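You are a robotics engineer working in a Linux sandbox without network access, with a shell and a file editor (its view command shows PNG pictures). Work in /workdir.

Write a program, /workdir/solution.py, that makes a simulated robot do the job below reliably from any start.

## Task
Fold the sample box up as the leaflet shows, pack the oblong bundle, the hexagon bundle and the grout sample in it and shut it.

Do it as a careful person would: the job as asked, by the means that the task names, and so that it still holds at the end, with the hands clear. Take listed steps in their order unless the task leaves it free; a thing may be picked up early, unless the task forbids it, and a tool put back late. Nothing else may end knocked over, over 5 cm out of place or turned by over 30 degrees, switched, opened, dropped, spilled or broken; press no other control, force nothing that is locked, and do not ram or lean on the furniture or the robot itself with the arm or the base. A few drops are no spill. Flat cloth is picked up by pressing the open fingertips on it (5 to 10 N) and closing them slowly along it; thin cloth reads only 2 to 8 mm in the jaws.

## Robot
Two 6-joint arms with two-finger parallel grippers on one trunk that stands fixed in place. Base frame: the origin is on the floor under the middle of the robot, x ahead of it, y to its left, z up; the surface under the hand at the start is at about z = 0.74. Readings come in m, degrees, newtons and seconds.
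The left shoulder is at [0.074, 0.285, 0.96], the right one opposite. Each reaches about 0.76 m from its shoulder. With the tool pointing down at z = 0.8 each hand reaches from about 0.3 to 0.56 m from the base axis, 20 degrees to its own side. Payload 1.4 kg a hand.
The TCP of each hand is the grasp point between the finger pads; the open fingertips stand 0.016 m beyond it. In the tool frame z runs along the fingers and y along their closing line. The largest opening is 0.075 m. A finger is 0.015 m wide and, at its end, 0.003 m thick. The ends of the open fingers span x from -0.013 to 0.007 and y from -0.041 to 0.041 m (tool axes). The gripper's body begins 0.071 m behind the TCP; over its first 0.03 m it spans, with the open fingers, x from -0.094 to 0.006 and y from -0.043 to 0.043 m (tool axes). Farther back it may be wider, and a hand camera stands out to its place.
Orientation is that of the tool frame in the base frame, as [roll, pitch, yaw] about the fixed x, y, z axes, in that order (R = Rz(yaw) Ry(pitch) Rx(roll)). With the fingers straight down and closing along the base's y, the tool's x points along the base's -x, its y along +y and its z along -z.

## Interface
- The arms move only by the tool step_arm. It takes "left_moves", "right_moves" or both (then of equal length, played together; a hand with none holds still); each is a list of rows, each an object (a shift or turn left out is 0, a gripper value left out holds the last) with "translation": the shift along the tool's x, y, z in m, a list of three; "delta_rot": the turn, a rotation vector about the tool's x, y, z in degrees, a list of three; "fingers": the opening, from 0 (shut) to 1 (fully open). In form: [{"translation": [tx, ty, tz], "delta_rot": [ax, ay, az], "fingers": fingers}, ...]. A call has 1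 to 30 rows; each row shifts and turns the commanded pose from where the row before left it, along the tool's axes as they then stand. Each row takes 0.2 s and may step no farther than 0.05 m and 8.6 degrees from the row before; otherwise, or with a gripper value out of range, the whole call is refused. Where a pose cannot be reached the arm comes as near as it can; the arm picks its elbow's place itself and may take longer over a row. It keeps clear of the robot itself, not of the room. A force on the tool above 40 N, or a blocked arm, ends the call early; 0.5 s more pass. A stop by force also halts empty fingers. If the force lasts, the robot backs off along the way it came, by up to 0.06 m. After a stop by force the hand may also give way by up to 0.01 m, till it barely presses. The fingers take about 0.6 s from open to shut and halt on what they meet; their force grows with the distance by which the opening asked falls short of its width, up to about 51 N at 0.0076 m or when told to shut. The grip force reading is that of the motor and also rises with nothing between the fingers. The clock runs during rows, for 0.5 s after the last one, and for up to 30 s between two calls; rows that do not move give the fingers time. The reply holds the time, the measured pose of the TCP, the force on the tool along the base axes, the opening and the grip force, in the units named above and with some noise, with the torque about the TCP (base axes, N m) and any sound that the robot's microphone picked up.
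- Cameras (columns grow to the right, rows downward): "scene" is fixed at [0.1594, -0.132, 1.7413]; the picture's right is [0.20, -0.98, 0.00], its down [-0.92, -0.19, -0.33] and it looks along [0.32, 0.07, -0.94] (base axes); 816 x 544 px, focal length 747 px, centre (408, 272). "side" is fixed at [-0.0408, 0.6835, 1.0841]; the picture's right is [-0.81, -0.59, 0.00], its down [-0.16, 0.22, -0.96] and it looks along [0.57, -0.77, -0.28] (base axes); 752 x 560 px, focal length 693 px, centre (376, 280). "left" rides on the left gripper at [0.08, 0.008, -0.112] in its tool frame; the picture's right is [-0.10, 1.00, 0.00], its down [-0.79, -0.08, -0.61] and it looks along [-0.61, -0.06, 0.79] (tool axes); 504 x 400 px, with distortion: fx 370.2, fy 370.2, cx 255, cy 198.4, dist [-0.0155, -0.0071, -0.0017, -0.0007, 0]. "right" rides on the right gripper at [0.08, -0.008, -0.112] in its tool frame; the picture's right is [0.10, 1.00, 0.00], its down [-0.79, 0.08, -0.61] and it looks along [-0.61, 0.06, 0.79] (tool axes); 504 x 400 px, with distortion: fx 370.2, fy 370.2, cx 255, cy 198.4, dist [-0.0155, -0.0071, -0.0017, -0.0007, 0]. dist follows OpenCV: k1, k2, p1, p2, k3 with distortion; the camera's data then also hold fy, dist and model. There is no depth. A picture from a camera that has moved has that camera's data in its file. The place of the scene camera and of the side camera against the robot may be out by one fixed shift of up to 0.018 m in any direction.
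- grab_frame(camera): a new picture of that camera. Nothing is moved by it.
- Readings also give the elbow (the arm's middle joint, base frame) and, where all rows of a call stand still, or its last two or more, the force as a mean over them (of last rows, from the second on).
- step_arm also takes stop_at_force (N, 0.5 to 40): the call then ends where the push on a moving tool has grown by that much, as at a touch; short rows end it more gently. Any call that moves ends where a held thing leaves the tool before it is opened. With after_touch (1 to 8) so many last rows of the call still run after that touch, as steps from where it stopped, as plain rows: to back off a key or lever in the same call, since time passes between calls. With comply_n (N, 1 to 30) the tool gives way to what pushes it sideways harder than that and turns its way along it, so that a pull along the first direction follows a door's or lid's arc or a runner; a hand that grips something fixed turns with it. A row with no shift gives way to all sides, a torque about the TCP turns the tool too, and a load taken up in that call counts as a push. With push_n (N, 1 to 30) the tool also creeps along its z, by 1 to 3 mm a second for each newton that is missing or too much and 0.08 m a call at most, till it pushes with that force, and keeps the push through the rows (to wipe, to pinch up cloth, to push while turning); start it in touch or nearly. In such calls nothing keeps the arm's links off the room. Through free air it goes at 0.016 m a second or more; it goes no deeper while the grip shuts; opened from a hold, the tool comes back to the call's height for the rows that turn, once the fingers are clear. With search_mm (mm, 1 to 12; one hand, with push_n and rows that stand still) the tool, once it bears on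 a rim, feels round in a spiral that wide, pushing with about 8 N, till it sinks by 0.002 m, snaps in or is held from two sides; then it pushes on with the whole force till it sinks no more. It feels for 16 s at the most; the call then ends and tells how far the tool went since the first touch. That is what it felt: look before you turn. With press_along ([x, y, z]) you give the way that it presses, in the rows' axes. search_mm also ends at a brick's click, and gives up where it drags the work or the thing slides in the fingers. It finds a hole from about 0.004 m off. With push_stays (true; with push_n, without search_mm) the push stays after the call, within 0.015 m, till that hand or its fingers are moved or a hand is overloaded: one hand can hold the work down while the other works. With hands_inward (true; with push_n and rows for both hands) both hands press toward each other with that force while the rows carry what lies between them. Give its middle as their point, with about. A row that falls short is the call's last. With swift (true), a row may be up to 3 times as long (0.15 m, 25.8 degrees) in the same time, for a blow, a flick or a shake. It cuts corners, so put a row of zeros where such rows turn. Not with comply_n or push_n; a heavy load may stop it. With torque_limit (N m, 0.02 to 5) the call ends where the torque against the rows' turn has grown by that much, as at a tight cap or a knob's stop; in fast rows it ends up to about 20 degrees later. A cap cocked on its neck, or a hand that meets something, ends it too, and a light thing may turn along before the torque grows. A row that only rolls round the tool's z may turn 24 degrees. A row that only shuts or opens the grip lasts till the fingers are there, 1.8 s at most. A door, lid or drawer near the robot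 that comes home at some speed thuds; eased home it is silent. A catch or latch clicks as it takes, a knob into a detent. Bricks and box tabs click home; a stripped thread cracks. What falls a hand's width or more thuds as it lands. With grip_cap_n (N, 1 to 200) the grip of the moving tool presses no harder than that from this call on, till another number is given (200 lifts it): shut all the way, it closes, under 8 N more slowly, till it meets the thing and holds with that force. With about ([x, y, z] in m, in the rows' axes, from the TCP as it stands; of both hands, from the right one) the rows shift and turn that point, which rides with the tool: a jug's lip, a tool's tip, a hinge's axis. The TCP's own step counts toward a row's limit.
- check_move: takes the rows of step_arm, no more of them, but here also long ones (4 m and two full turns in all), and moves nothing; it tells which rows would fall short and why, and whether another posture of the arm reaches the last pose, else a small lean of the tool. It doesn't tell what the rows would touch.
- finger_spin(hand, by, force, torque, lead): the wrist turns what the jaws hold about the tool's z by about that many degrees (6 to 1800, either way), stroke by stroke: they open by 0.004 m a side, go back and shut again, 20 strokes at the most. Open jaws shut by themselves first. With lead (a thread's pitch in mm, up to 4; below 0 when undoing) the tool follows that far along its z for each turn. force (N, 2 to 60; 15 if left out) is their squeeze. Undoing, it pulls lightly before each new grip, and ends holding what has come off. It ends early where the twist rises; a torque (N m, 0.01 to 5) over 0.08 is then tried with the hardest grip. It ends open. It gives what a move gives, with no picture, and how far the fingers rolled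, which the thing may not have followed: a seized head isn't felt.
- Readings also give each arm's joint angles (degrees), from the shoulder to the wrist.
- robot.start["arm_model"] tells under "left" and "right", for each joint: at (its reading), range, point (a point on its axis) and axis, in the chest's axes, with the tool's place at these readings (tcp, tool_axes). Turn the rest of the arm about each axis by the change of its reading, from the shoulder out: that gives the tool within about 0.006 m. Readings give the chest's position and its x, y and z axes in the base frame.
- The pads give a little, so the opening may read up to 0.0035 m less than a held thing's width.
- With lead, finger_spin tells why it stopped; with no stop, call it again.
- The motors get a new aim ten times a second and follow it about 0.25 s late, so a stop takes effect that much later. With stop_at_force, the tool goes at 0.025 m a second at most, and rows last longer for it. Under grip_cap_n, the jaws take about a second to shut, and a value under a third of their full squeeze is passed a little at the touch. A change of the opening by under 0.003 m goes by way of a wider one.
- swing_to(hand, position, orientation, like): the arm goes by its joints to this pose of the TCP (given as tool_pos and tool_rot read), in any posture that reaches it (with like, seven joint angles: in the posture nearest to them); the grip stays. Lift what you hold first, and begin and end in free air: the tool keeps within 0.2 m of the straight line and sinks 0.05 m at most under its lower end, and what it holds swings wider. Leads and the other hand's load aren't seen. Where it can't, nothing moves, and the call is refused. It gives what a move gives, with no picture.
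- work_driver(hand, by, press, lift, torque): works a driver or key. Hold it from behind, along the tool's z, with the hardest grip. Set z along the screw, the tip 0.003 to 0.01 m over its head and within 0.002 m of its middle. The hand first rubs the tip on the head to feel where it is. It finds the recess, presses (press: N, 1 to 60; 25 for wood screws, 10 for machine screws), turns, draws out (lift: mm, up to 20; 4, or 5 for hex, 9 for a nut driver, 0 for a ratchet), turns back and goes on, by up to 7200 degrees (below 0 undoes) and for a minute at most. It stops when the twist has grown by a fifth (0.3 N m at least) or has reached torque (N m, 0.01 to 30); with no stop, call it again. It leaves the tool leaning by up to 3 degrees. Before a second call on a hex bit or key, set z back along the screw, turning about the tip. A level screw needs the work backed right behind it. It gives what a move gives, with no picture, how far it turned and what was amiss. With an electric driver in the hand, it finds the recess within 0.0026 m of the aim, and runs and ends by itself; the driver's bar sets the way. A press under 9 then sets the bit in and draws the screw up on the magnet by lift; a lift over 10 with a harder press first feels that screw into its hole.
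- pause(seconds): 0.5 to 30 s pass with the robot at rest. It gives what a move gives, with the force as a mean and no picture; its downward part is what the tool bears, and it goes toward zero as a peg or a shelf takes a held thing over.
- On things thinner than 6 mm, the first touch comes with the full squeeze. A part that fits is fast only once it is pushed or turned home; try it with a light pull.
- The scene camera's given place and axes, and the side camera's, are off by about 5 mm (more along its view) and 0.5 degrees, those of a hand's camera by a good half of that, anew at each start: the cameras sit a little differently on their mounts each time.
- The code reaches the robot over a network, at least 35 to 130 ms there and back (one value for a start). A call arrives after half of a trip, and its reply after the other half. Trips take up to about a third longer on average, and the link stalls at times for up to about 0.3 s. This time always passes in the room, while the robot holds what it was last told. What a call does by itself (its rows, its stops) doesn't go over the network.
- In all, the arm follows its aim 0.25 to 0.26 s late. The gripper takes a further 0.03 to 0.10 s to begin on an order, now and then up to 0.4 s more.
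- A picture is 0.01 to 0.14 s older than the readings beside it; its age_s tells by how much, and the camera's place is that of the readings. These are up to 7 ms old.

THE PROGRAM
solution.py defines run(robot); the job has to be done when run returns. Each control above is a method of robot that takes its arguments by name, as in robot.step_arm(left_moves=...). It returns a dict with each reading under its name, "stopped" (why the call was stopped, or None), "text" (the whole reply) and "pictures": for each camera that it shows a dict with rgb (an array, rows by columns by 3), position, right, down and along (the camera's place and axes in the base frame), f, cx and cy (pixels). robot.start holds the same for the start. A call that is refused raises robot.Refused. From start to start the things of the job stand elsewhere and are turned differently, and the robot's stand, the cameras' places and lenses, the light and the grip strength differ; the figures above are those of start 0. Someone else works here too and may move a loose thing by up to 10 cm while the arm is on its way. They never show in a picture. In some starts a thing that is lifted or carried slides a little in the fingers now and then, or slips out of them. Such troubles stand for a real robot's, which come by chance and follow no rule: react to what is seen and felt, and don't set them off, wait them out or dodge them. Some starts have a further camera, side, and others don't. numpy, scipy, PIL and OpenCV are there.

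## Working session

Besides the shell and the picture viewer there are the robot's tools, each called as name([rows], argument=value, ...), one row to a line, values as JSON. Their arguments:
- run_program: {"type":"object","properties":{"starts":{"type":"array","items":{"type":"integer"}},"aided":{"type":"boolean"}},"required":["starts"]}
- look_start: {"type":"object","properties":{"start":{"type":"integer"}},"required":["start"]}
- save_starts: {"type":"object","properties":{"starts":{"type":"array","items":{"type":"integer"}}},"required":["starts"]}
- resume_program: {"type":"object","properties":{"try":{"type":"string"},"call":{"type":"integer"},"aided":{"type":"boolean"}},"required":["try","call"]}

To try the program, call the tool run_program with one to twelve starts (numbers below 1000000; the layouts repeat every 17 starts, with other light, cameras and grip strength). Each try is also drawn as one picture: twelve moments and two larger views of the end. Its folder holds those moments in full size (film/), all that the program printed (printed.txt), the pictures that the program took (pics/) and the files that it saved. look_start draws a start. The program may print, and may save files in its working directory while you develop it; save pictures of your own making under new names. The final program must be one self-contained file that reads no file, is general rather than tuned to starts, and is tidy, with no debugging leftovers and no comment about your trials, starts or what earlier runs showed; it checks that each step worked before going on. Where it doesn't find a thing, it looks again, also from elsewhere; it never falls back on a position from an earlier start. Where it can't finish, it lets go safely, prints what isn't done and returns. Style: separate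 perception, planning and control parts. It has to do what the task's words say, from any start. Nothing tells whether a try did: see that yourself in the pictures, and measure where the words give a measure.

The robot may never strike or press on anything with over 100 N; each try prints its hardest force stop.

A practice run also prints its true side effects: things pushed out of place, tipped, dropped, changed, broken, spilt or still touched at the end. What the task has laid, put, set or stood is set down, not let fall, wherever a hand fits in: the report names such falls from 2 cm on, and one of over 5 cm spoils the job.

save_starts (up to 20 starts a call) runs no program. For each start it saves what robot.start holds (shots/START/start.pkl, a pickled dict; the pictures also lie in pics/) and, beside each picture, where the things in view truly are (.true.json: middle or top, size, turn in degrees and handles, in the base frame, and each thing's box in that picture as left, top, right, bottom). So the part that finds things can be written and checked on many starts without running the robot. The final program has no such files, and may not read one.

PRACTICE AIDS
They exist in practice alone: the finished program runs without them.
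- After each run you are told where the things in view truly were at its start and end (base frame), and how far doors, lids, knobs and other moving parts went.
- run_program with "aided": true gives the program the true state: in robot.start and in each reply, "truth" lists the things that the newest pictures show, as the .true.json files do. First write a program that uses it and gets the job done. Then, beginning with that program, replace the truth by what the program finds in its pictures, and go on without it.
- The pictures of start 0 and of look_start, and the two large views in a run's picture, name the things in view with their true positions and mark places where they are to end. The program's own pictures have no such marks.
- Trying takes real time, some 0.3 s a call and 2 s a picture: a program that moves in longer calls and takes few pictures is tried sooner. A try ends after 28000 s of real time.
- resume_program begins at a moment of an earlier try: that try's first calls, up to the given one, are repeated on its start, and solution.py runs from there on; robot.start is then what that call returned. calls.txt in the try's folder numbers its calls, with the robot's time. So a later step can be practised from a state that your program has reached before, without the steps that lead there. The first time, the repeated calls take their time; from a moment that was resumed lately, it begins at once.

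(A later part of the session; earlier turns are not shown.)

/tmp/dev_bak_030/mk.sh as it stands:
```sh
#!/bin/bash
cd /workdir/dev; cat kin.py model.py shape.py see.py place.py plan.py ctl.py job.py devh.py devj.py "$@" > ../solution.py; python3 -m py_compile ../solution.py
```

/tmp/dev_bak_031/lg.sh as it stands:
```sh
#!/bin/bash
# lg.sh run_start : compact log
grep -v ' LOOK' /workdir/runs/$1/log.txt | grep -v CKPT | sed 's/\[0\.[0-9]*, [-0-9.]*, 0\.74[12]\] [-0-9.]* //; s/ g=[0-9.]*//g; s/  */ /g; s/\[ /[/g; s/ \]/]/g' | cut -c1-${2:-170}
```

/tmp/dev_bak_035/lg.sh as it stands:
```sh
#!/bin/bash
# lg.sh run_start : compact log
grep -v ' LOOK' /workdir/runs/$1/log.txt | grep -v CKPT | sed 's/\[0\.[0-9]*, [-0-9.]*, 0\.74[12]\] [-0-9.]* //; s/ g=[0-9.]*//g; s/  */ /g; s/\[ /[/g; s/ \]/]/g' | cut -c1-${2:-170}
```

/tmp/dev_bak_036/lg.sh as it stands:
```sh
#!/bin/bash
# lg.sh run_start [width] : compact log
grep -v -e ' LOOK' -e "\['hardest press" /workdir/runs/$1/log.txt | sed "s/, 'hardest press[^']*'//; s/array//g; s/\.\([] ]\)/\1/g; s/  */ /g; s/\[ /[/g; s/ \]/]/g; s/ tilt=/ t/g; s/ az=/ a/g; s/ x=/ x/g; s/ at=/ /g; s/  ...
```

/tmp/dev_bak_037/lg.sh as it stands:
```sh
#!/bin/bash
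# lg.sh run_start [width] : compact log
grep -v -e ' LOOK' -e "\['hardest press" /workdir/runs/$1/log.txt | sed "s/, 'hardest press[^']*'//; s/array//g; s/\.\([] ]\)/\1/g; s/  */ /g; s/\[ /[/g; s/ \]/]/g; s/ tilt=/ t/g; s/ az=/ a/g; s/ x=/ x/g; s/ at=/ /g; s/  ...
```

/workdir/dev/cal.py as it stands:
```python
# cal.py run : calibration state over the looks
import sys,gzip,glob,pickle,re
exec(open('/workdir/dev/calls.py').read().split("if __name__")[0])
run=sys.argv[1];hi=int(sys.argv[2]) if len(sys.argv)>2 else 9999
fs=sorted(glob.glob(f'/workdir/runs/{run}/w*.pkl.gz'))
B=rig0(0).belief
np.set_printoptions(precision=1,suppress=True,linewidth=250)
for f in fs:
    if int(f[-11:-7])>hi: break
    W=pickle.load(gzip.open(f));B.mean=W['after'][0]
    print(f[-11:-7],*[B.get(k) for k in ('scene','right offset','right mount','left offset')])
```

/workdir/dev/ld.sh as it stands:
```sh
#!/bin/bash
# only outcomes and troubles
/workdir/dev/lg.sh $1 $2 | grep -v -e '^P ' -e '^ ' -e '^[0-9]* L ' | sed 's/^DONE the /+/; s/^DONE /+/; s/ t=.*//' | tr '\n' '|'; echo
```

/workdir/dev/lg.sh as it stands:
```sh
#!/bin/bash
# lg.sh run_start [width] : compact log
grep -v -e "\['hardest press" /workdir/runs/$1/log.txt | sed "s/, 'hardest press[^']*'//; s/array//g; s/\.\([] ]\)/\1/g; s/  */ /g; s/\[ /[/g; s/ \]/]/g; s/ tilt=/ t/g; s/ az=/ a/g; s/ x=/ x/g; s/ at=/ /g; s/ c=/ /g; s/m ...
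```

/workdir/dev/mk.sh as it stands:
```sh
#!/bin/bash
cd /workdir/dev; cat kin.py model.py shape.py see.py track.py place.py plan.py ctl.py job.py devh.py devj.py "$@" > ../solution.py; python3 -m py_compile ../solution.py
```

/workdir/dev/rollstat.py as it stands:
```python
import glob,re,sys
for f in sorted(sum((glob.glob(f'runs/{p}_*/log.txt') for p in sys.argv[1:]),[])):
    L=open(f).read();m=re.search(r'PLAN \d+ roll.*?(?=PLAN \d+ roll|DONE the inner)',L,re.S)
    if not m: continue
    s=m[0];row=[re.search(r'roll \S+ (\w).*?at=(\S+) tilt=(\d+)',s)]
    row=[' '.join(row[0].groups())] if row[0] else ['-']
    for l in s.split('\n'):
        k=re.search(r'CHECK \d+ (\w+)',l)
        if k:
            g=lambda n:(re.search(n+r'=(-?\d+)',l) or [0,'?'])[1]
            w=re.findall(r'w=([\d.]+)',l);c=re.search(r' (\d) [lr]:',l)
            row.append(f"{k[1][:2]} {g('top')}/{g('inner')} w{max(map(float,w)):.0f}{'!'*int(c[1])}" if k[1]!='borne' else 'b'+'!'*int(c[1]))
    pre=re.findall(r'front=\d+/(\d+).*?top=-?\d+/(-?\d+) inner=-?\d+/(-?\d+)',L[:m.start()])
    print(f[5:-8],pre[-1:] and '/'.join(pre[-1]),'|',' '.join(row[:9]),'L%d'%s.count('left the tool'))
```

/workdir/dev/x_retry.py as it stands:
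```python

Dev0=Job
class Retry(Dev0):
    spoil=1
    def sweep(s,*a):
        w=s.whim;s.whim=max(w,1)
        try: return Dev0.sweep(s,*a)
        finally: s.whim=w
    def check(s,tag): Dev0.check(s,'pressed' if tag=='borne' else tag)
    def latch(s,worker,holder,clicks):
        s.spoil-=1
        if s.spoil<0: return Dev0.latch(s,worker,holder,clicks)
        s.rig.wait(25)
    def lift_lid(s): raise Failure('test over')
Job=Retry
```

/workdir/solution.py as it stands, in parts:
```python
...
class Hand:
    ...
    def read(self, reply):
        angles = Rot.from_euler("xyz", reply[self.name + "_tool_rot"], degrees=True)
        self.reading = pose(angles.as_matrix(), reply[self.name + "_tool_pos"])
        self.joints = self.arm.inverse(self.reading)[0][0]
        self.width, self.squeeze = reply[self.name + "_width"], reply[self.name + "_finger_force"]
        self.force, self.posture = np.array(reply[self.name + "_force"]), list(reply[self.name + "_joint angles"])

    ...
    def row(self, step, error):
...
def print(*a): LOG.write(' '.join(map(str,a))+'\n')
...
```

run_program(starts=[137,129,120,122,103,19], aided=true)

```text
start 137: the program ran to its end; ended at 1383 s after 1197 calls; force stops 0; side effects: none; picture: runs/051_start137/film.png
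truly, at the start (base frame, m): sample box middle [0.468, 0.131, 0.741], turned -18.0 degrees; oblong bundle middle [0.649, -0.332, 0.75], turned 0.0 degrees; sample box inside top [0.469, 0.133, 0.743], turned -18.0 degrees; hexagon bundle middle [0.409, -0.141, 0.75], turned 158.0 degrees; grout sample middle [0.619, -0.149, 0.755], turned 9.0 degrees; sample box left front ear middle [0.324, 0.064, 0.741], turned to -0.0 degrees (shut 90.0, open 0.0); sample box left side middle [0.357, 0.167, 0.741], turned to 0.0 degrees (shut 90.0, open 0.0); sample box front wall middle [0.436, 0.029, 0.741], turned to -0.0 degrees (shut 90.0, open 0.0); sample box wall top middle [0.427, 0.002, 0.741], turned to -0.0 degrees (shut 90.0, open 0.0); sample box inner wall middle [0.418, -0.025, 0.741], turned to -0.0 degrees (shut 90.0, open 0.0); sample box left back ear middle [0.389, 0.269, 0.741], turned to 0.0 degrees (shut 90.0, open 0.0); sample box back wall middle [0.501, 0.234, 0.741], turned to -0.0 degrees (shut 90.0, open 0.0); sample box right front ear middle [0.547, -0.007, 0.741], turned to -0.0 degrees (shut 90.0, open 0.0); sample box right side middle [0.58, 0.096, 0.741], turned to 0.0 degrees (shut 90.0, open 0.0); sample box left lid wing middle [0.431, 0.366, 0.741], turned to 0.0 degrees (shut 90.0, open 0.0); sample box right back ear middle [0.612, 0.198, 0.741], turned to 0.0 degrees (shut 90.0, open 0.0)
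truly, at the end (base frame, m): sample box middle [0.456, -0.105, 0.741], turned 1.0 degrees; oblong bundle middle [0.418, -0.096, 0.753], turned 91.0 degrees; sample box inside top [0.456, -0.103, 0.743], turned 1.0 degrees; hexagon bundle middle [0.491, -0.066, 0.753], turned -93.0 degrees; grout sample middle [0.491, -0.127, 0.758], turned 139.0 degrees; sample box wall top middle [0.456, -0.183, 0.793], turned to 87.8 degrees (shut 90.0, open 0.0); sample box lid middle [0.456, -0.098, 0.791], turned to 93.5 degrees (shut 90.0, open 0.0); sample box lid flap middle [0.456, -0.175, 0.768], turned to 86.2 degrees (shut 90.0, open 0.0); sample box inner wall middle [0.456, -0.18, 0.768], turned to 91.4 degrees (shut 90.0, open 0.0); sample box front wall middle [0.457, -0.187, 0.767], turned to 89.4 degrees (shut 90.0, open 0.0); sample box left front ear middle [0.395, -0.184, 0.766], turned to 89.6 degrees (shut 90.0, open 0.0); sample box right front ear middle [0.519, -0.183, 0.767], turned to 89.6 degrees (shut 90.0, open 0.0); sample box left lid wing middle [0.373, -0.102, 0.772], turned to 102.5 degrees (shut 90.0, open 0.0); sample box left side middle [0.365, -0.106, 0.767], turned to 91.1 degrees (shut 90.0, open 0.0); sample box right lid wing middle [0.542, -0.1, 0.771], turned to 92.2 degrees (shut 90.0, open 0.0); sample box right side middle [0.547, -0.104, 0.767], turned to 90.1 degrees (shut 90.0, open 0.0)
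truly, parts that move: sample box left front ear turns from 90 (shut) to 0 (open) degrees: -0 at the start, -72.7 to 151.2 on the way, 89.6 at the end; sample box left side turns from 90 (shut) to 0 (open) degrees: 0 at the start, 0 to 159.1 on the way, 91.1 at the end; sample box front wall turns from 90 (shut) to 0 (open) degrees: -0 at the start, -0.3 to 90.6 on the way, 89.4 at the end; sample box wall top turns from 90 (shut) to 0 (open) degrees: -0 at the start, -0 to 89.9 on the way, 87.8 at the end; sample box inner wall turns from 90 (shut) to 0 (open) degrees: -0 at the start, -0.1 to 137.5 on the way, 91.4 at the end; sample box left back ear turns from 90 (shut) to 0 (open) degrees: 0 at the start, -72.6 to 149.5 on the way, 89.5 at the end; sample box back wall turns from 90 (shut) to 0 (open) degrees: -0 at the start, -1.4 to 90.5 on the way, 87.6 at the end; sample box right front ear turns from 90 (shut) to 0 (open) degrees: -0 at the start, -43.4 to 149.6 on the way, 89.6 at the end

start 129: the program ran to its end; ended at 1597 s after 1385 calls; force stops 0; side effects: none; picture: runs/051_start129/film.png
truly, at the start (base frame, m): sample box middle [0.37, 0.226, 0.741], turned 5.0 degrees; oblong bundle middle [0.485, -0.237, 0.75], turned 25.0 degrees; sample box inside top [0.369, 0.227, 0.743], turned 5.0 degrees; hexagon bundle middle [0.308, -0.148, 0.75], turned 164.0 degrees; grout sample middle [0.247, 0.006, 0.755], turned 98.0 degrees; sample box left front ear middle [0.262, 0.109, 0.741], turned to -0.0 degrees (shut 90.0, open 0.0); sample box front wall middle [0.378, 0.119, 0.741], turned to -0.0 degrees (shut 90.0, open 0.0); sample box left side middle [0.253, 0.216, 0.741], turned to 0.0 degrees (shut 90.0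, open 0.0); sample box wall top middle [0.381, 0.09, 0.741], turned to -0.0 degrees (shut 90.0, open 0.0); sample box inner wall middle [0.383, 0.062, 0.741], turned to -0.0 degrees (shut 90.0, open 0.0); sample box left back ear middle [0.244, 0.322, 0.741], turned to 0.0 degrees (shut 90.0, open 0.0); sample box right front ear middle [0.495, 0.128, 0.741], turned to -0.0 degrees (shut 90.0, open 0.0); sample box back wall middle [0.361, 0.333, 0.741], turned to -0.0 degrees (shut 90.0, open 0.0); sample box right side middle [0.486, 0.235, 0.741], turned to 0.0 degrees (shut 90.0, open 0.0); sample box right back ear middle [0.477, 0.342, 0.741], turned to 0.0 degrees (shut 90.0, open 0.0); sample box left lid wing middle [0.246, 0.429, 0.741], turned to 0.0 degrees (shut 90.0, open 0.0)
truly, at the end (base frame, m): sample box middle [0.449, -0.093, 0.741], turned 2.0 degrees; hexagon bundle middle [0.486, -0.053, 0.753], turned -118.0 degrees; grout sample middle [0.487, -0.112, 0.758], turned -151.0 degrees; sample box wall top middle [0.452, -0.172, 0.793], turned to 84.6 degrees (shut 90.0, open 0.0); sample box lid middle [0.448, -0.086, 0.795], turned to 90.9 degrees (shut 90.0, open 0.0); sample box lid flap middle [0.451, -0.163, 0.776], turned to 88.5 degrees (shut 90.0, open 0.0); sample box inner wall middle [0.451, -0.168, 0.768], turned to 94.5 degrees (shut 90.0, open 0.0); sample box front wall middle [0.452, -0.175, 0.767], turned to 89.5 degrees (shut 90.0, open 0.0); sample box left front ear middle [0.389, -0.174, 0.767], turned to 89.6 degrees (shut 90.0, open 0.0); sample box left lid wing middle [0.365, -0.093, 0.775], turned to 101.0 degrees (shut 90.0, open 0.0); sample box right front ear middle [0.514, -0.169, 0.767], turned to 89.6 degrees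 (shut 90.0, open 0.0); sample box left side middle [0.357, -0.097, 0.767], turned to 89.7 degrees (shut 90.0, open 0.0); sample box right lid wing middle [0.533, -0.086, 0.775], turned to 98.0 degrees (shut 90.0, open 0.0); sample box right side middle [0.54, -0.09, 0.767], turned to 89.3 degrees (shut 90.0, open 0.0); sample box back wall middle [0.445, -0.01, 0.767], turned to 87.4 degrees (shut 90.0, open 0.0); sample box left back ear middle [0.383, -0.017, 0.767], turned to 89.4 degrees (shut 90.0, open 0.0)
truly, parts that move: sample box left front ear turns from 90 (shut) to 0 (open) degrees: -0 at the start, -31.3 to 151.9 on the way, 89.6 at the end; sample box front wall turns from 90 (shut) to 0 (open) degrees: -0 at the start, -0.3 to 90.6 on the way, 89.5 at the end; sample box left side turns from 90 (shut) to 0 (open) degrees: 0 at the start, -0.3 to 147.6 on the way, 89.7 at the end; sample box wall top turns from 90 (shut) to 0 (open) degrees: -0 at the start, -0 to 86.8 on the way, 84.6 at the end; sample box inner wall turns from 90 (shut) to 0 (open) degrees: -0 at the start, -0.1 to 125 on the way, 94.5 at the end; sample box left back ear turns from 90 (shut) to 0 (open) degrees: 0 at the start, -31.3 to 149.6 on the way, 89.4 at the end; sample box right front ear turns from 90 (shut) to 0 (open) degrees: -0 at the start, -15.5 to 146.2 on the way, 89.6 at the end; sample box back wall turns from 90 (shut) to 0 (open) degrees: -0 at the start, -6.3 to 90.5 on the way, 87.4 at the end

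start 120: the program ran to its end; ended at 1278 s after 1033 calls; force stops 1, the hardest at 40 N; side effects: none; picture: runs/051_start120/film.png
truly, at the start (base frame, m): sample box middle [0.468, 0.131, 0.741], turned -18.0 degrees; oblong bundle middle [0.649, -0.332, 0.75], turned 0.0 degrees; sample box inside top [0.469, 0.133, 0.743], turned -18.0 degrees; hexagon bundle middle [0.409, -0.141, 0.75], turned 158.0 degrees; grout sample middle [0.619, -0.149, 0.755], turned 9.0 degrees; sample box left side middle [0.357, 0.167, 0.741], turned to 0.0 degrees (shut 90.0, open 0.0); sample box left front ear middle [0.324, 0.064, 0.741], turned to -0.0 degrees (shut 90.0, open 0.0); sample box left back ear middle [0.389, 0.269, 0.741], turned to 0.0 degrees (shut 90.0, open 0.0); sample box inner wall middle [0.418, -0.025, 0.741], turned to -0.0 degrees (shut 90.0, open 0.0); sample box front wall middle [0.436, 0.029, 0.741], turned to -0.0 degrees (shut 90.0, open 0.0); sample box wall top middle [0.427, 0.002, 0.741], turned to -0.0 degrees (shut 90.0, open 0.0); sample box back wall middle [0.501, 0.234, 0.741], turned to -0.0 degrees (shut 90.0, open 0.0); sample box right front ear middle [0.547, -0.007, 0.741], turned to -0.0 degrees (shut 90.0, open 0.0); sample box left lid wing middle [0.431, 0.366, 0.741], turned to 0.0 degrees (shut 90.0, open 0.0); sample box right side middle [0.58, 0.096, 0.741], turned to 0.0 degrees (shut 90.0, open 0.0); sample box lid middle [0.532, 0.331, 0.741], turned to 0.0 degrees (shut 90.0, open 0.0)
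truly, at the end (base frame, m): sample box middle [0.458, -0.109, 0.741], turned 0.0 degrees; oblong bundle middle [0.422, -0.095, 0.753], turned 91.0 degrees; sample box inside top [0.458, -0.108, 0.743], turned 0.0 degrees; grout sample middle [0.493, -0.134, 0.758], turned -141.0 degrees; sample box wall top middle [0.458, -0.188, 0.793], turned to 80.6 degrees (shut 90.0, open 0.0); sample box lid middle [0.458, -0.102, 0.791], turned to 93.8 degrees (shut 90.0, open 0.0); sample box inner wall middle [0.458, -0.184, 0.768], turned to 98.5 degrees (shut 90.0, open 0.0); sample box lid flap middle [0.458, -0.18, 0.768], turned to 86.0 degrees (shut 90.0, open 0.0); sample box front wall middle [0.458, -0.191, 0.767], turned to 89.5 degrees (shut 90.0, open 0.0); sample box left front ear middle [0.396, -0.188, 0.767], turned to 89.6 degrees (shut 90.0, open 0.0); sample box right front ear middle [0.521, -0.187, 0.767], turned to 89.6 degrees (shut 90.0, open 0.0); sample box left lid wing middle [0.375, -0.106, 0.771], turned to 101.1 degrees (shut 90.0, open 0.0); sample box left side middle [0.367, -0.11, 0.767], turned to 90.4 degrees (shut 90.0, open 0.0); sample box right lid wing middle [0.544, -0.105, 0.771], turned to 92.7 degrees (shut 90.0, open 0.0); sample box right side middle [0.55, -0.109, 0.767], turned to 89.5 degrees (shut 90.0, open 0.0); sample box back wall middle [0.458, -0.027, 0.767], turned to 87.7 degrees (shut 90.0, open 0.0)
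truly, parts that move: sample box left side turns from 90 (shut) to 0 (open) degrees: 0 at the start, 0 to 153.3 on the way, 90.4 at the end; sample box left front ear turns from 90 (shut) to 0 (open) degrees: -0 at the start, -54.1 to 150 on the way, 89.6 at the end; sample box left back ear turns from 90 (shut) to 0 (open) degrees: 0 at the start, -49.2 to 149.4 on the way, 89.5 at the end; sample box inner wall turns from 90 (shut) to 0 (open) degrees: -0 at the start, -0 to 138 on the way, 98.5 at the end; sample box front wall turns from 90 (shut) to 0 (open) degrees: -0 at the start, -0.3 to 90.6 on the way, 89.5 at the end; sample box wall top turns from 90 (shut) to 0 (open) degrees: -0 at the start, -0.1 to 84.2 on the way, 80.6 at the end; sample box back wall turns from 90 (shut) to 0 (open) degrees: -0 at the start, -0.9 to 90.5 on the way, 87.7 at the end; sample box right front ear turns from 90 (shut) to 0 (open) degrees: -0 at the start, -30.6 to 150.4 on the way, 89.6 at the end

start 122: the program ran to its end; ended at 1274 s after 1039 calls; force stops 0; side effects: none; picture: runs/051_start122/film.png
truly, at the start (base frame, m): sample box middle [0.386, 0.162, 0.741], turned 14.0 degrees; oblong bundle middle [0.377, -0.187, 0.75], turned -127.0 degrees; sample box inside top [0.385, 0.164, 0.743], turned 14.0 degrees; hexagon bundle middle [0.243, -0.056, 0.75], turned 60.0 degrees; grout sample middle [0.504, -0.123, 0.755], turned -17.0 degrees; sample box left front ear middle [0.299, 0.029, 0.741], turned to -0.0 degrees (shut 90.0, open 0.0); sample box inner wall middle [0.427, 0.003, 0.741], turned to -0.0 degrees (shut 90.0, open 0.0); sample box wall top middle [0.42, 0.03, 0.741], turned to -0.0 degrees (shut 90.0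, open 0.0); sample box left side middle [0.272, 0.133, 0.741], turned to 0.0 degrees (shut 90.0, open 0.0); sample box front wall middle [0.413, 0.058, 0.741], turned to -0.0 degrees (shut 90.0, open 0.0); sample box left back ear middle [0.246, 0.236, 0.741], turned to 0.0 degrees (shut 90.0, open 0.0); sample box back wall middle [0.359, 0.266, 0.741], turned to -0.0 degrees (shut 90.0, open 0.0); sample box right side middle [0.499, 0.192, 0.741], turned to 0.0 degrees (shut 90.0, open 0.0); sample box left lid wing middle [0.229, 0.341, 0.741], turned to 0.0 degrees (shut 90.0, open 0.0); sample box right front ear middle [0.526, 0.087, 0.741], turned to -0.0 degrees (shut 90.0, open 0.0); sample box lid middle [0.334, 0.365, 0.741], turned to 0.0 degrees (shut 90.0, open 0.0)
truly, at the end (base frame, m): sample box middle [0.447, -0.098, 0.741], turned 10.0 degrees; oblong bundle middle [0.407, -0.091, 0.753], turned -80.0 degrees; sample box inside top [0.446, -0.096, 0.743], turned 10.0 degrees; hexagon bundle middle [0.475, -0.053, 0.753], turned -110.0 degrees; grout sample middle [0.484, -0.116, 0.758], turned 99.0 degrees; sample box wall top middle [0.46, -0.175, 0.793], turned to 87.3 degrees (shut 90.0, open 0.0); sample box lid middle [0.445, -0.091, 0.789], turned to 94.6 degrees (shut 90.0, open 0.0); sample box inner wall middle [0.459, -0.172, 0.768], turned to 91.8 degrees (shut 90.0, open 0.0); sample box front wall middle [0.461, -0.179, 0.767], turned to 89.4 degrees (shut 90.0, open 0.0); sample box lid flap middle [0.459, -0.167, 0.765], turned to 85.2 degrees (shut 90.0, open 0.0); sample box left front ear middle [0.399, -0.186, 0.767], turned to 89.6 degrees (shut 90.0, open 0.0); sample box left lid wing middle [0.364, -0.108, 0.77], turned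 to 102.9 degrees (shut 90.0, open 0.0); sample box left side middle [0.356, -0.114, 0.767], turned to 89.6 degrees (shut 90.0, open 0.0); sample box right lid wing middle [0.529, -0.079, 0.77], turned to 98.0 degrees (shut 90.0, open 0.0); sample box right side middle [0.537, -0.082, 0.767], turned to 90.0 degrees (shut 90.0, open 0.0); sample box back wall middle [0.432, -0.017, 0.767], turned to 87.9 degrees (shut 90.0, open 0.0)
truly, parts that move: sample box left front ear turns from 90 (shut) to 0 (open) degrees: -0 at the start, -25.3 to 149.8 on the way, 89.6 at the end; sample box inner wall turns from 90 (shut) to 0 (open) degrees: -0 at the start, -0.1 to 131.3 on the way, 91.8 at the end; sample box wall top turns from 90 (shut) to 0 (open) degrees: -0 at the start, -0.1 to 89.2 on the way, 87.3 at the end; sample box left side turns from 90 (shut) to 0 (open) degrees: 0 at the start, 0 to 146.2 on the way, 89.6 at the end; sample box front wall turns from 90 (shut) to 0 (open) degrees: -0 at the start, -0.3 to 90.6 on the way, 89.4 at the end; sample box left back ear turns from 90 (shut) to 0 (open) degrees: 0 at the start, -27.8 to 149.9 on the way, 89.5 at the end; sample box back wall turns from 90 (shut) to 0 (open) degrees: -0 at the start, -1.4 to 90.5 on the way, 87.9 at the end; sample box right side turns from 90 (shut) to 0 (open) degrees: 0 at the start, 0 to 160 on the way, 90 at the end

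start 103: the program ran to its end; ended at 1165 s after 994 calls; force stops 0; side effects: none; picture: runs/051_start103/film.png
truly, at the start (base frame, m): sample box middle [0.468, 0.131, 0.741], turned -18.0 degrees; oblong bundle middle [0.649, -0.332, 0.75], turned 0.0 degrees; sample box inside top [0.469, 0.133, 0.743], turned -18.0 degrees; hexagon bundle middle [0.409, -0.141, 0.75], turned 158.0 degrees; grout sample middle [0.619, -0.149, 0.755], turned 9.0 degrees; sample box inner wall middle [0.418, -0.025, 0.741], turned to -0.0 degrees (shut 90.0, open 0.0); sample box left front ear middle [0.324, 0.064, 0.741], turned to -0.0 degrees (shut 90.0, open 0.0); sample box wall top middle [0.427, 0.002, 0.741], turned to -0.0 degrees (shut 90.0, open 0.0); sample box front wall middle [0.436, 0.029, 0.741], turned to -0.0 degrees (shut 90.0, open 0.0); sample box left side middle [0.357, 0.167, 0.741], turned to 0.0 degrees (shut 90.0, open 0.0); sample box right front ear middle [0.547, -0.007, 0.741], turned to -0.0 degrees (shut 90.0, open 0.0); sample box left back ear middle [0.389, 0.269, 0.741], turned to 0.0 degrees (shut 90.0, open 0.0); sample box back wall middle [0.501, 0.234, 0.741], turned to -0.0 degrees (shut 90.0, open 0.0); sample box right side middle [0.58, 0.096, 0.741], turned to 0.0 degrees (shut 90.0, open 0.0); sample box left lid wing middle [0.431, 0.366, 0.741], turned to 0.0 degrees (shut 90.0, open 0.0)
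truly, at the end (base frame, m): sample box middle [0.452, -0.1, 0.741], turned 1.0 degrees; oblong bundle middle [0.487, -0.088, 0.753], turned 91.0 degrees; sample box inside top [0.452, -0.098, 0.743], turned 1.0 degrees; grout sample middle [0.418, -0.123, 0.758], turned -129.0 degrees; sample box wall top middle [0.454, -0.178, 0.793], turned to 87.8 degrees (shut 90.0, open 0.0); sample box lid middle [0.452, -0.093, 0.789], turned to 94.6 degrees (shut 90.0, open 0.0); sample box inner wall middle [0.454, -0.174, 0.768], turned to 91.4 degrees (shut 90.0, open 0.0); sample box front wall middle [0.454, -0.181, 0.767], turned to 89.4 degrees (shut 90.0, open 0.0); sample box lid flap middle [0.454, -0.17, 0.765], turned to 85.2 degrees (shut 90.0, open 0.0); sample box left front ear middle [0.392, -0.179, 0.767], turned to 89.6 degrees (shut 90.0, open 0.0); sample box right front ear middle [0.516, -0.177, 0.767], turned to 89.6 degrees (shut 90.0, open 0.0); sample box left lid wing middle [0.37, -0.097, 0.77], turned to 102.4 degrees (shut 90.0, open 0.0); sample box left side middle [0.361, -0.101, 0.767], turned to 89.9 degrees (shut 90.0, open 0.0); sample box right lid wing middle [0.537, -0.094, 0.77], turned to 96.4 degrees (shut 90.0, open 0.0); sample box right side middle [0.544, -0.098, 0.767], turned to 90.0 degrees (shut 90.0, open 0.0); sample box back wall middle [0.451, -0.017, 0.767], turned to 87.7 degrees (shut 90.0, open 0.0)
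truly, parts that move: sample box inner wall turns from 90 (shut) to 0 (open) degrees: -0 at the start, -0 to 137 on the way, 91.4 at the end; sample box left front ear turns from 90 (shut) to 0 (open) degrees: -0 at the start, -28.5 to 149.8 on the way, 89.6 at the end; sample box wall top turns from 90 (shut) to 0 (open) degrees: -0 at the start, -0 to 89.9 on the way, 87.8 at the end; sample box front wall turns from 90 (shut) to 0 (open) degrees: -0 at the start, -0.3 to 90.6 on the way, 89.4 at the end; sample box left side turns from 90 (shut) to 0 (open) degrees: 0 at the start, 0 to 147 on the way, 89.9 at the end; sample box right front ear turns from 90 (shut) to 0 (open) degrees: -0 at the start, -44.6 to 150.1 on the way, 89.6 at the end; sample box left back ear turns from 90 (shut) to 0 (open) degrees: 0 at the start, -28.4 to 149.2 on the way, 89.5 at the end; sample box back wall turns from 90 (shut) to 0 (open) degrees: -0 at the start, -0.7 to 90.5 on the way, 87.7 at the end

start 19: the program ran to its end; ended at 1409 s after 1193 calls; force stops 0; side effects: none; picture: runs/051_start19/film.png
truly, at the start (base frame, m): sample box middle [0.468, 0.097, 0.741], turned 4.0 degrees; oblong bundle middle [0.384, -0.218, 0.75], turned -109.0 degrees; sample box inside top [0.467, 0.099, 0.743], turned 4.0 degrees; hexagon bundle middle [0.684, -0.162, 0.75], turned 31.0 degrees; grout sample middle [0.3, -0.131, 0.755], turned 171.0 degrees; sample box left side middle [0.351, 0.089, 0.741], turned to 0.0 degrees (shut 90.0, open 0.0); sample box left back ear middle [0.343, 0.196, 0.741], turned to 0.0 degrees (shut 90.0, open 0.0); sample box left front ear middle [0.359, -0.018, 0.741], turned to -0.0 degrees (shut 90.0,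 open 0.0); sample box back wall middle [0.46, 0.204, 0.741], turned to -0.0 degrees (shut 90.0, open 0.0); sample box front wall middle [0.475, -0.01, 0.741], turned to -0.0 degrees (shut 90.0, open 0.0); sample box inner wall middle [0.479, -0.067, 0.741], turned to -0.0 degrees (shut 90.0, open 0.0); sample box left lid wing middle [0.346, 0.302, 0.741], turned to 0.0 degrees (shut 90.0, open 0.0); sample box wall top middle [0.477, -0.038, 0.741], turned to -0.0 degrees (shut 90.0, open 0.0); sample box lid middle [0.453, 0.306, 0.741], turned to 0.0 degrees (shut 90.0, open 0.0); sample box right side middle [0.584, 0.106, 0.741], turned to 0.0 degrees (shut 90.0, open 0.0); sample box right back ear middle [0.577, 0.212, 0.741], turned to 0.0 degrees (shut 90.0, open 0.0)
truly, at the end (base frame, m): sample box middle [0.442, -0.122, 0.741], turned -1.0 degrees; sample box inside top [0.442, -0.12, 0.743], turned -1.0 degrees; hexagon bundle middle [0.402, -0.081, 0.753], turned 36.0 degrees; grout sample middle [0.406, -0.144, 0.758], turned -127.0 degrees; sample box wall top middle [0.44, -0.2, 0.793], turned to 87.9 degrees (shut 90.0, open 0.0); sample box lid middle [0.442, -0.115, 0.79], turned to 94.3 degrees (shut 90.0, open 0.0); sample box inner wall middle [0.44, -0.196, 0.768], turned to 91.3 degrees (shut 90.0, open 0.0); sample box front wall middle [0.44, -0.203, 0.767], turned to 89.4 degrees (shut 90.0, open 0.0); sample box lid flap middle [0.44, -0.192, 0.766], turned to 85.4 degrees (shut 90.0, open 0.0); sample box left front ear middle [0.378, -0.199, 0.767], turned to 89.6 degrees (shut 90.0, open 0.0); sample box right front ear middle [0.503, -0.201, 0.767], turned to 89.6 degrees (shut 90.0, open 0.0); sample box left lid wing middle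 [0.359, -0.116, 0.77], turned to 102.4 degrees (shut 90.0, open 0.0); sample box left side middle [0.35, -0.12, 0.767], turned to 91.0 degrees (shut 90.0, open 0.0); sample box right lid wing middle [0.526, -0.119, 0.77], turned to 96.8 degrees (shut 90.0, open 0.0); sample box right side middle [0.533, -0.123, 0.767], turned to 89.6 degrees (shut 90.0, open 0.0); sample box back wall middle [0.443, -0.039, 0.767], turned to 87.8 degrees (shut 90.0, open 0.0)
truly, parts that move: sample box left side turns from 90 (shut) to 0 (open) degrees: 0 at the start, -0.3 to 160.5 on the way, 91 at the end; sample box left back ear turns from 90 (shut) to 0 (open) degrees: 0 at the start, -77.2 to 149.7 on the way, 89.5 at the end; sample box left front ear turns from 90 (shut) to 0 (open) degrees: -0 at the start, -77.2 to 150.5 on the way, 89.6 at the end; sample box back wall turns from 90 (shut) to 0 (open) degrees: -0 at the start, -1.6 to 90.5 on the way, 87.8 at the end; sample box front wall turns from 90 (shut) to 0 (open) degrees: -0 at the start, -1.2 to 90.6 on the way, 89.4 at the end; sample box inner wall turns from 90 (shut) to 0 (open) degrees: -0 at the start, -0 to 133.1 on the way, 91.3 at the end; sample box left lid wing turns from 90 (shut) to 0 (open) degrees: 0 at the start, 0 to 171.9 on the way, 102.4 at the end; sample box wall top turns from 90 (shut) to 0 (open) degrees: -0 at the start, -0 to 91.7 on the way, 87.9 at the end
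```

```bash
cd /workdir; for s in 137 129 120 122 103 19; do echo "$s: $(dev/ld.sh 051_start$s | tr '|' '\n' | grep -v '^+' | tr '\n' '|')"; done; python3 dev/rollstat.py 051; cat > dev/retries.py <<'E'
import glob,re,collections,sys
C=collections.Counter();N=0;T=collections.Counter()
for f in sorted(sum((glob.glob(f'/workdir/runs/{p}_*/log.txt') for p in sys.argv[1:]),[])):
    L=open(f).read();N+=1;row=[]
    for w in ('near','far','front','far wing','near wing','flap','back','roll','tuck','lid lift','raise'):
        k=len(re.findall(r'^PLAN \d+ %s -?(?:inf|\d+\.\d\d) '%w,L,re.M))
        if k>1: row.append(f'{w}x{k}');C[w]+=1
    for m in re.findall(r'^((?:the|shutting|packing|moving|looking|lifting).*?: .*)$',L,re.M): T[re.sub(r'\d+','N',m)[:110]]+=1
    if row: print(f[14:-8],*row)
print(N,C)
for k,v in T.most_common(): print(v,k)
E
python3 dev/retries.py 051 | head -8; dev/mk.sh x_retry.py && tail -5 solution.py
```

```text
137: the far side: its edge did not come up|The box is folded, packed and shut.||
129: the far side: a move was stopped: stopped in row 1 (right hand): the arm was blocked (hand on something outside)|The box is folded, packed and shut.||
120: The box is folded, packed and shut.||
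122: The box is folded, packed and shut.||
103: The box is folded, packed and shut.||
19: the near side: its edge did not come up|the near side: the box is not bent as it seemed|The box is folded, packed and shut.||
051_start103 30/4/27 | r -40.0 22 tu 14/137 w25 cl 46/126 w12 b sq 58/122 w8 b sq 73/107 w9 b!! L1
051_start120 32/4/25 | r -40.0 22 tu 13/138 w26 cl 46/127 w13 b sq 58/121 w9 b!! L1
051_start122 32/4/23 | r -40.0 22 tu 20/131 w28 cl 49/125 w12 b sq 70/110 w9 b!! L2
051_start129 30/4/29 | r -40.0 22 tu 28/125 w25 cl 53/122 w10 b sq 71/109 w8 b!! L1
051_start137 31/4/20 | r -40.0 22 tu 21/136 w26 cl 53/123 w11 b sq 70/110 w9 b!! L3
051_start19 31/6/23 | r -40.0 22 tu 19/133 w25 cl 45/127 w12 b sq 70/110 w8 b!! L1
051_start129 nearx5
051_start137 near wingx2
051_start19 nearx2
6 Counter({'near': 2, 'near wing': 1})
1 the far side: a move was stopped: stopped in row N (right hand): the arm was blocked (hand on something outsid
1 the far side: its edge did not come up
1 the near side: its edge did not come up
1 the near side: the box is not bent as it seemed
        s.spoil-=1
        if s.spoil<0: return Dev0.latch(s,worker,holder,clicks)
        s.rig.wait(25)
    def lift_lid(s): raise Failure('test over')
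Job=Retry
```

```bash
cd /workdir; dev/lg.sh 051_start129 150 | sed -n '/DONE moving/,/DONE the near side/p'; python3 dev/cal.py 051_start129 500 | awk 'NR%5==1'
```

```text
DONE moving the samples aside 70 t=72 cpu=5
P 70 slide [29 2 10] 1 -0.14 l -0.14 [0 35 3] t0 a-180 x75 | -
76 L rls 9-0 70-0 132-7 box 0 2 0 
 79 towed 0 l: w=75.0 [5 2 -5]
83 L lrs 43-1 33-0 95-2 box 0 0 -1 
P 83 lift far 22 1.35 l 1.35 [74 0 3] t7 a74 x98 | -
88 L rls 72-1 69-1 80-4 box 2 -3 -1 
91 L ls 29-1 83-2 box 2 -3 -1 
 95 rolled 0 l: w=54.5 [2 -3 2]
100 L lrs 39-1 55-1 91-2 box 1 -2 0 far=10/15
 107 rolled 0 l: w=49.7 [3 -3 3]
113 L lrs 36-8 37-0 87-2 * box 1 -3 -1 far=9/25
 120 rolled 0 l: w=48.5 [4 -2 5]
125 L lrs 50-0 26-0 88-2 box 0 -2 -1 far=29/31
 >> 127 ["right hand would fall short: row 13, 14, 15, 16, 17, 18, 19 (row 13: the arm would meet the robot's body; short by 0.013 m and 2.0 degrees; 
 >> 128 ['right hand would fall short: row 17, 18, 19 (row 17: the arm would meet the other arm; short by 0.02 m and 0.0 degrees; no clear posture rea
P 129 far 3.92 r 1.26 0.0 t32 a-90 x-144 | l 0.84 [-25 60 3] t24 a60 x-120
134 L rls 61-0 29-13 86-2 box 1 -2 -1 
 >> 164 ['stopped in row 1 (right hand): the arm was blocked (hand on something outside)']
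the far side: a move was stopped: stopped in row 1 (right hand): the arm was blocked (hand on something outside)
170 L lrs 32-0 20-4 50-12 box 15 -2 0 far=113/83 ffe=0/-1~20 fbe=-1/-1
175 L lrs 92-1 71-3 60-0 * box 2 -2 -1 ffe=-1/-1
DONE the far side 175 t=199 cpu=19
P 175 slide [41 2 20] 1 0.02 l 0.02 [122 55 0] t11 a55 x91 | -
180 L rls 59-1 74-0 74-1 box 1 -2 -1 
 185 pinched 0 l: w=2.6 [-0 -2 -1]
 186 towed 0 l: w=2.6 [-6 -2 -4]
190 L lrs 77-3 103-0 118-1 box 1 -5 -1 
P 190 lift near 27 0.05 l 0.05 [-74 28 3] t7 a106 x82 | -
195 L rls 44-0 51-1 104-6 box 1 -5 -1 
198 L ls 29-2 113-3 box 1 -6 -1 
 205 rolled 0 l: w=47.6 [-12 2 5]
210 L lrs 56-1 45-0 114-0 box 2 -5 -1 near=1/0
 217 rolled 0 l: w=63.4 [-2 -1 1]
223 L lrs 5-0 46-0 109-0 box 2 -6 -1 near=16/18~11
229 L lrs 90-1 70-3 107-0 box 2 -6 -1 near=17/18
P 230 near 1.27 r 0.73 -55.0 t32 a-135 x99 | l 0.22 [25 -25 3] t12 a90 x151
235 L rls 34-0 65-0 109-0 box 2 -7 -1 
 256 over 0 l: w=0.0 [-11 -3 1] r: w=0.0 [7 2 -4]
 287 over 0 l: w=0.0 [-10 -4 1] r: w=0.0 [8 10 5]
296 L lrs 99-0 111-0 97-0 box 1 -7 -1 near=25/19 nfe=-2/0 nbe=-1/1
299 L lrs 107-1 122-1 101-0 box 2 -6 -1 
P 300 near 1.96 r 0.47 -55.0 t24 a-158 x93 | l 0.13 [25 0 3] t12 a90 x151
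305 L rls 44-0 65-0 111-0 box 2 -6 -1 
 325 over 0 l: w=0.0 [-11 -3 1] r: w=0.0 [11 3 -0]
 358 over 0 l: w=0.0 [-10 -3 1] r: w=0.0 [11 7 8]
367 L lrs 95-1 115-0 93-0 box 1 -6 -1 near=24/19 nfe=-1/0 nbe=8/1~7
372 L lrs 63-1 98-0 92-0 box 1 -7 -1 nbe=10/1
375 L lrs 65-0 102-0 97-0 box 1 -7 -1 
P 376 near 1.43 r 0.62 -55.0 t24 a-158 x93 | l 0.35 [25 -25 3] t12 a90 x121
381 L rls 45-0 60-1 110-0 box 1 -7 -1 
 401 over 0 l: w=0.1 [-10 -1 1] r: w=0.0 [14 2 1]
 434 over 0 l: w=0.1 [-8 -1 1] r: w=0.0 [17 8 12]
443 L lrs 100-0 106-0 90-0 box 1 -7 -1 near=27/19 nfe=-1/0 nbe=-2/1
446 L lrs 106-1 126-0 102-0 box 1 -6 -1 
P 447 near 1.33 r 0.54 -55.0 t24 a-135 x95 | l 0.64 [25 -55 3] t24 a90 x154
452 L rls 36-0 61-0 111-0 box 1 -6 -1 
 472 over near=39 0 l: w=0.2 [-9 -4 3] r: w=0.2 [15 5 2]
 505 over near=44 0 l: w=0.2 [-9 -4 3] r: w=0.2 [-8 7 -5]
514 L lrs 107-0 131-0 99-0 box 2 -7 -1 near=34/33 nfe=0/0 nbe=6/1
517 L lrs 74-0 116-2 98-0 box 3 -6 -1 near=28/33
P 518 near 1.13 r 0.39 -55.0 t24 a-135 x95 | l 0.47 [25 -25 3] t24 a90 x154
523 L rls 37-0 66-0 109-0 box 3 -6 -1 
 542 over near=145 nbe=-21 nfe=-21 0 l: w=0.1 [-8 -2 2] r: w=0.1 [3 3 -9]
551 L lrs 100-1 139-0 97-5 box 2 -6 -1 near=89/88 nfe=-15/-15 nbe=-14/-15
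DONE the near side 551 t=622 cpu=41
0011 [ 2.2 -2.8 -5.2 -0.2 -0.2 -0. ] [-0.9  0.5 -0.3  1.7 -1.3  3.3] [-3.   1.6  3.   0.   0.2  0. ] [-0.6 -1.7  1.5 -1.7  0.2 -0.9]
0066 [ 0.8 -0.2 -5.9 -0.2 -0.3 -0.4] [-2.4  0.6 -0.6  2.2 -2.5  1.7] [-3.   1.6  3.   0.   0.2  0. ] [-1.  -2.   1.9 -1.9  0.2 -1.8]
0100 [ 2.7  0.9 -6.  -0.4 -0.4 -1.1] [-2.7  0.1 -0.1  2.3 -2.2  1.7] [-3.   1.7  3.   0.   0.2  0. ] [ 0.4 -1.7  2.2 -2.8 -0.  -0.5]
0175 [ 3.3  2.1 -5.8 -0.4 -0.3 -1.1] [-2.8  0.3 -0.4  2.4 -2.2  1.6] [-2.9  1.7  3.   0.   0.1  0. ] [ 0.5 -1.5  1.9 -2.8  0.1 -0.3]
0210 [ 1.3  3.2 -6.4 -0.5 -0.5 -1.3] [-2.9  0.2 -0.4  2.5 -2.2  1.7] [-3.   1.7  3.   0.   0.2  0. ] [ 0.8 -1.3  1.7 -2.8  0.3 -0.2]
0299 [ 0.   3.1 -6.6 -0.5 -0.5 -1.3] [-2.8  0.3 -0.5  2.4 -2.1  1.8] [-2.9  1.7  3.   0.   0.1  0. ] [ 1.  -1.1  1.4 -2.6  0.4 -0.1]
0381 [-0.7  2.9 -6.9 -0.5 -0.6 -1.4] [-2.7  0.3 -0.5  2.5 -1.9  2. ] [-2.9  1.6  3.   0.   0.1  0. ] [ 1.1 -1.   1.3 -2.6  0.5 -0.1]
```

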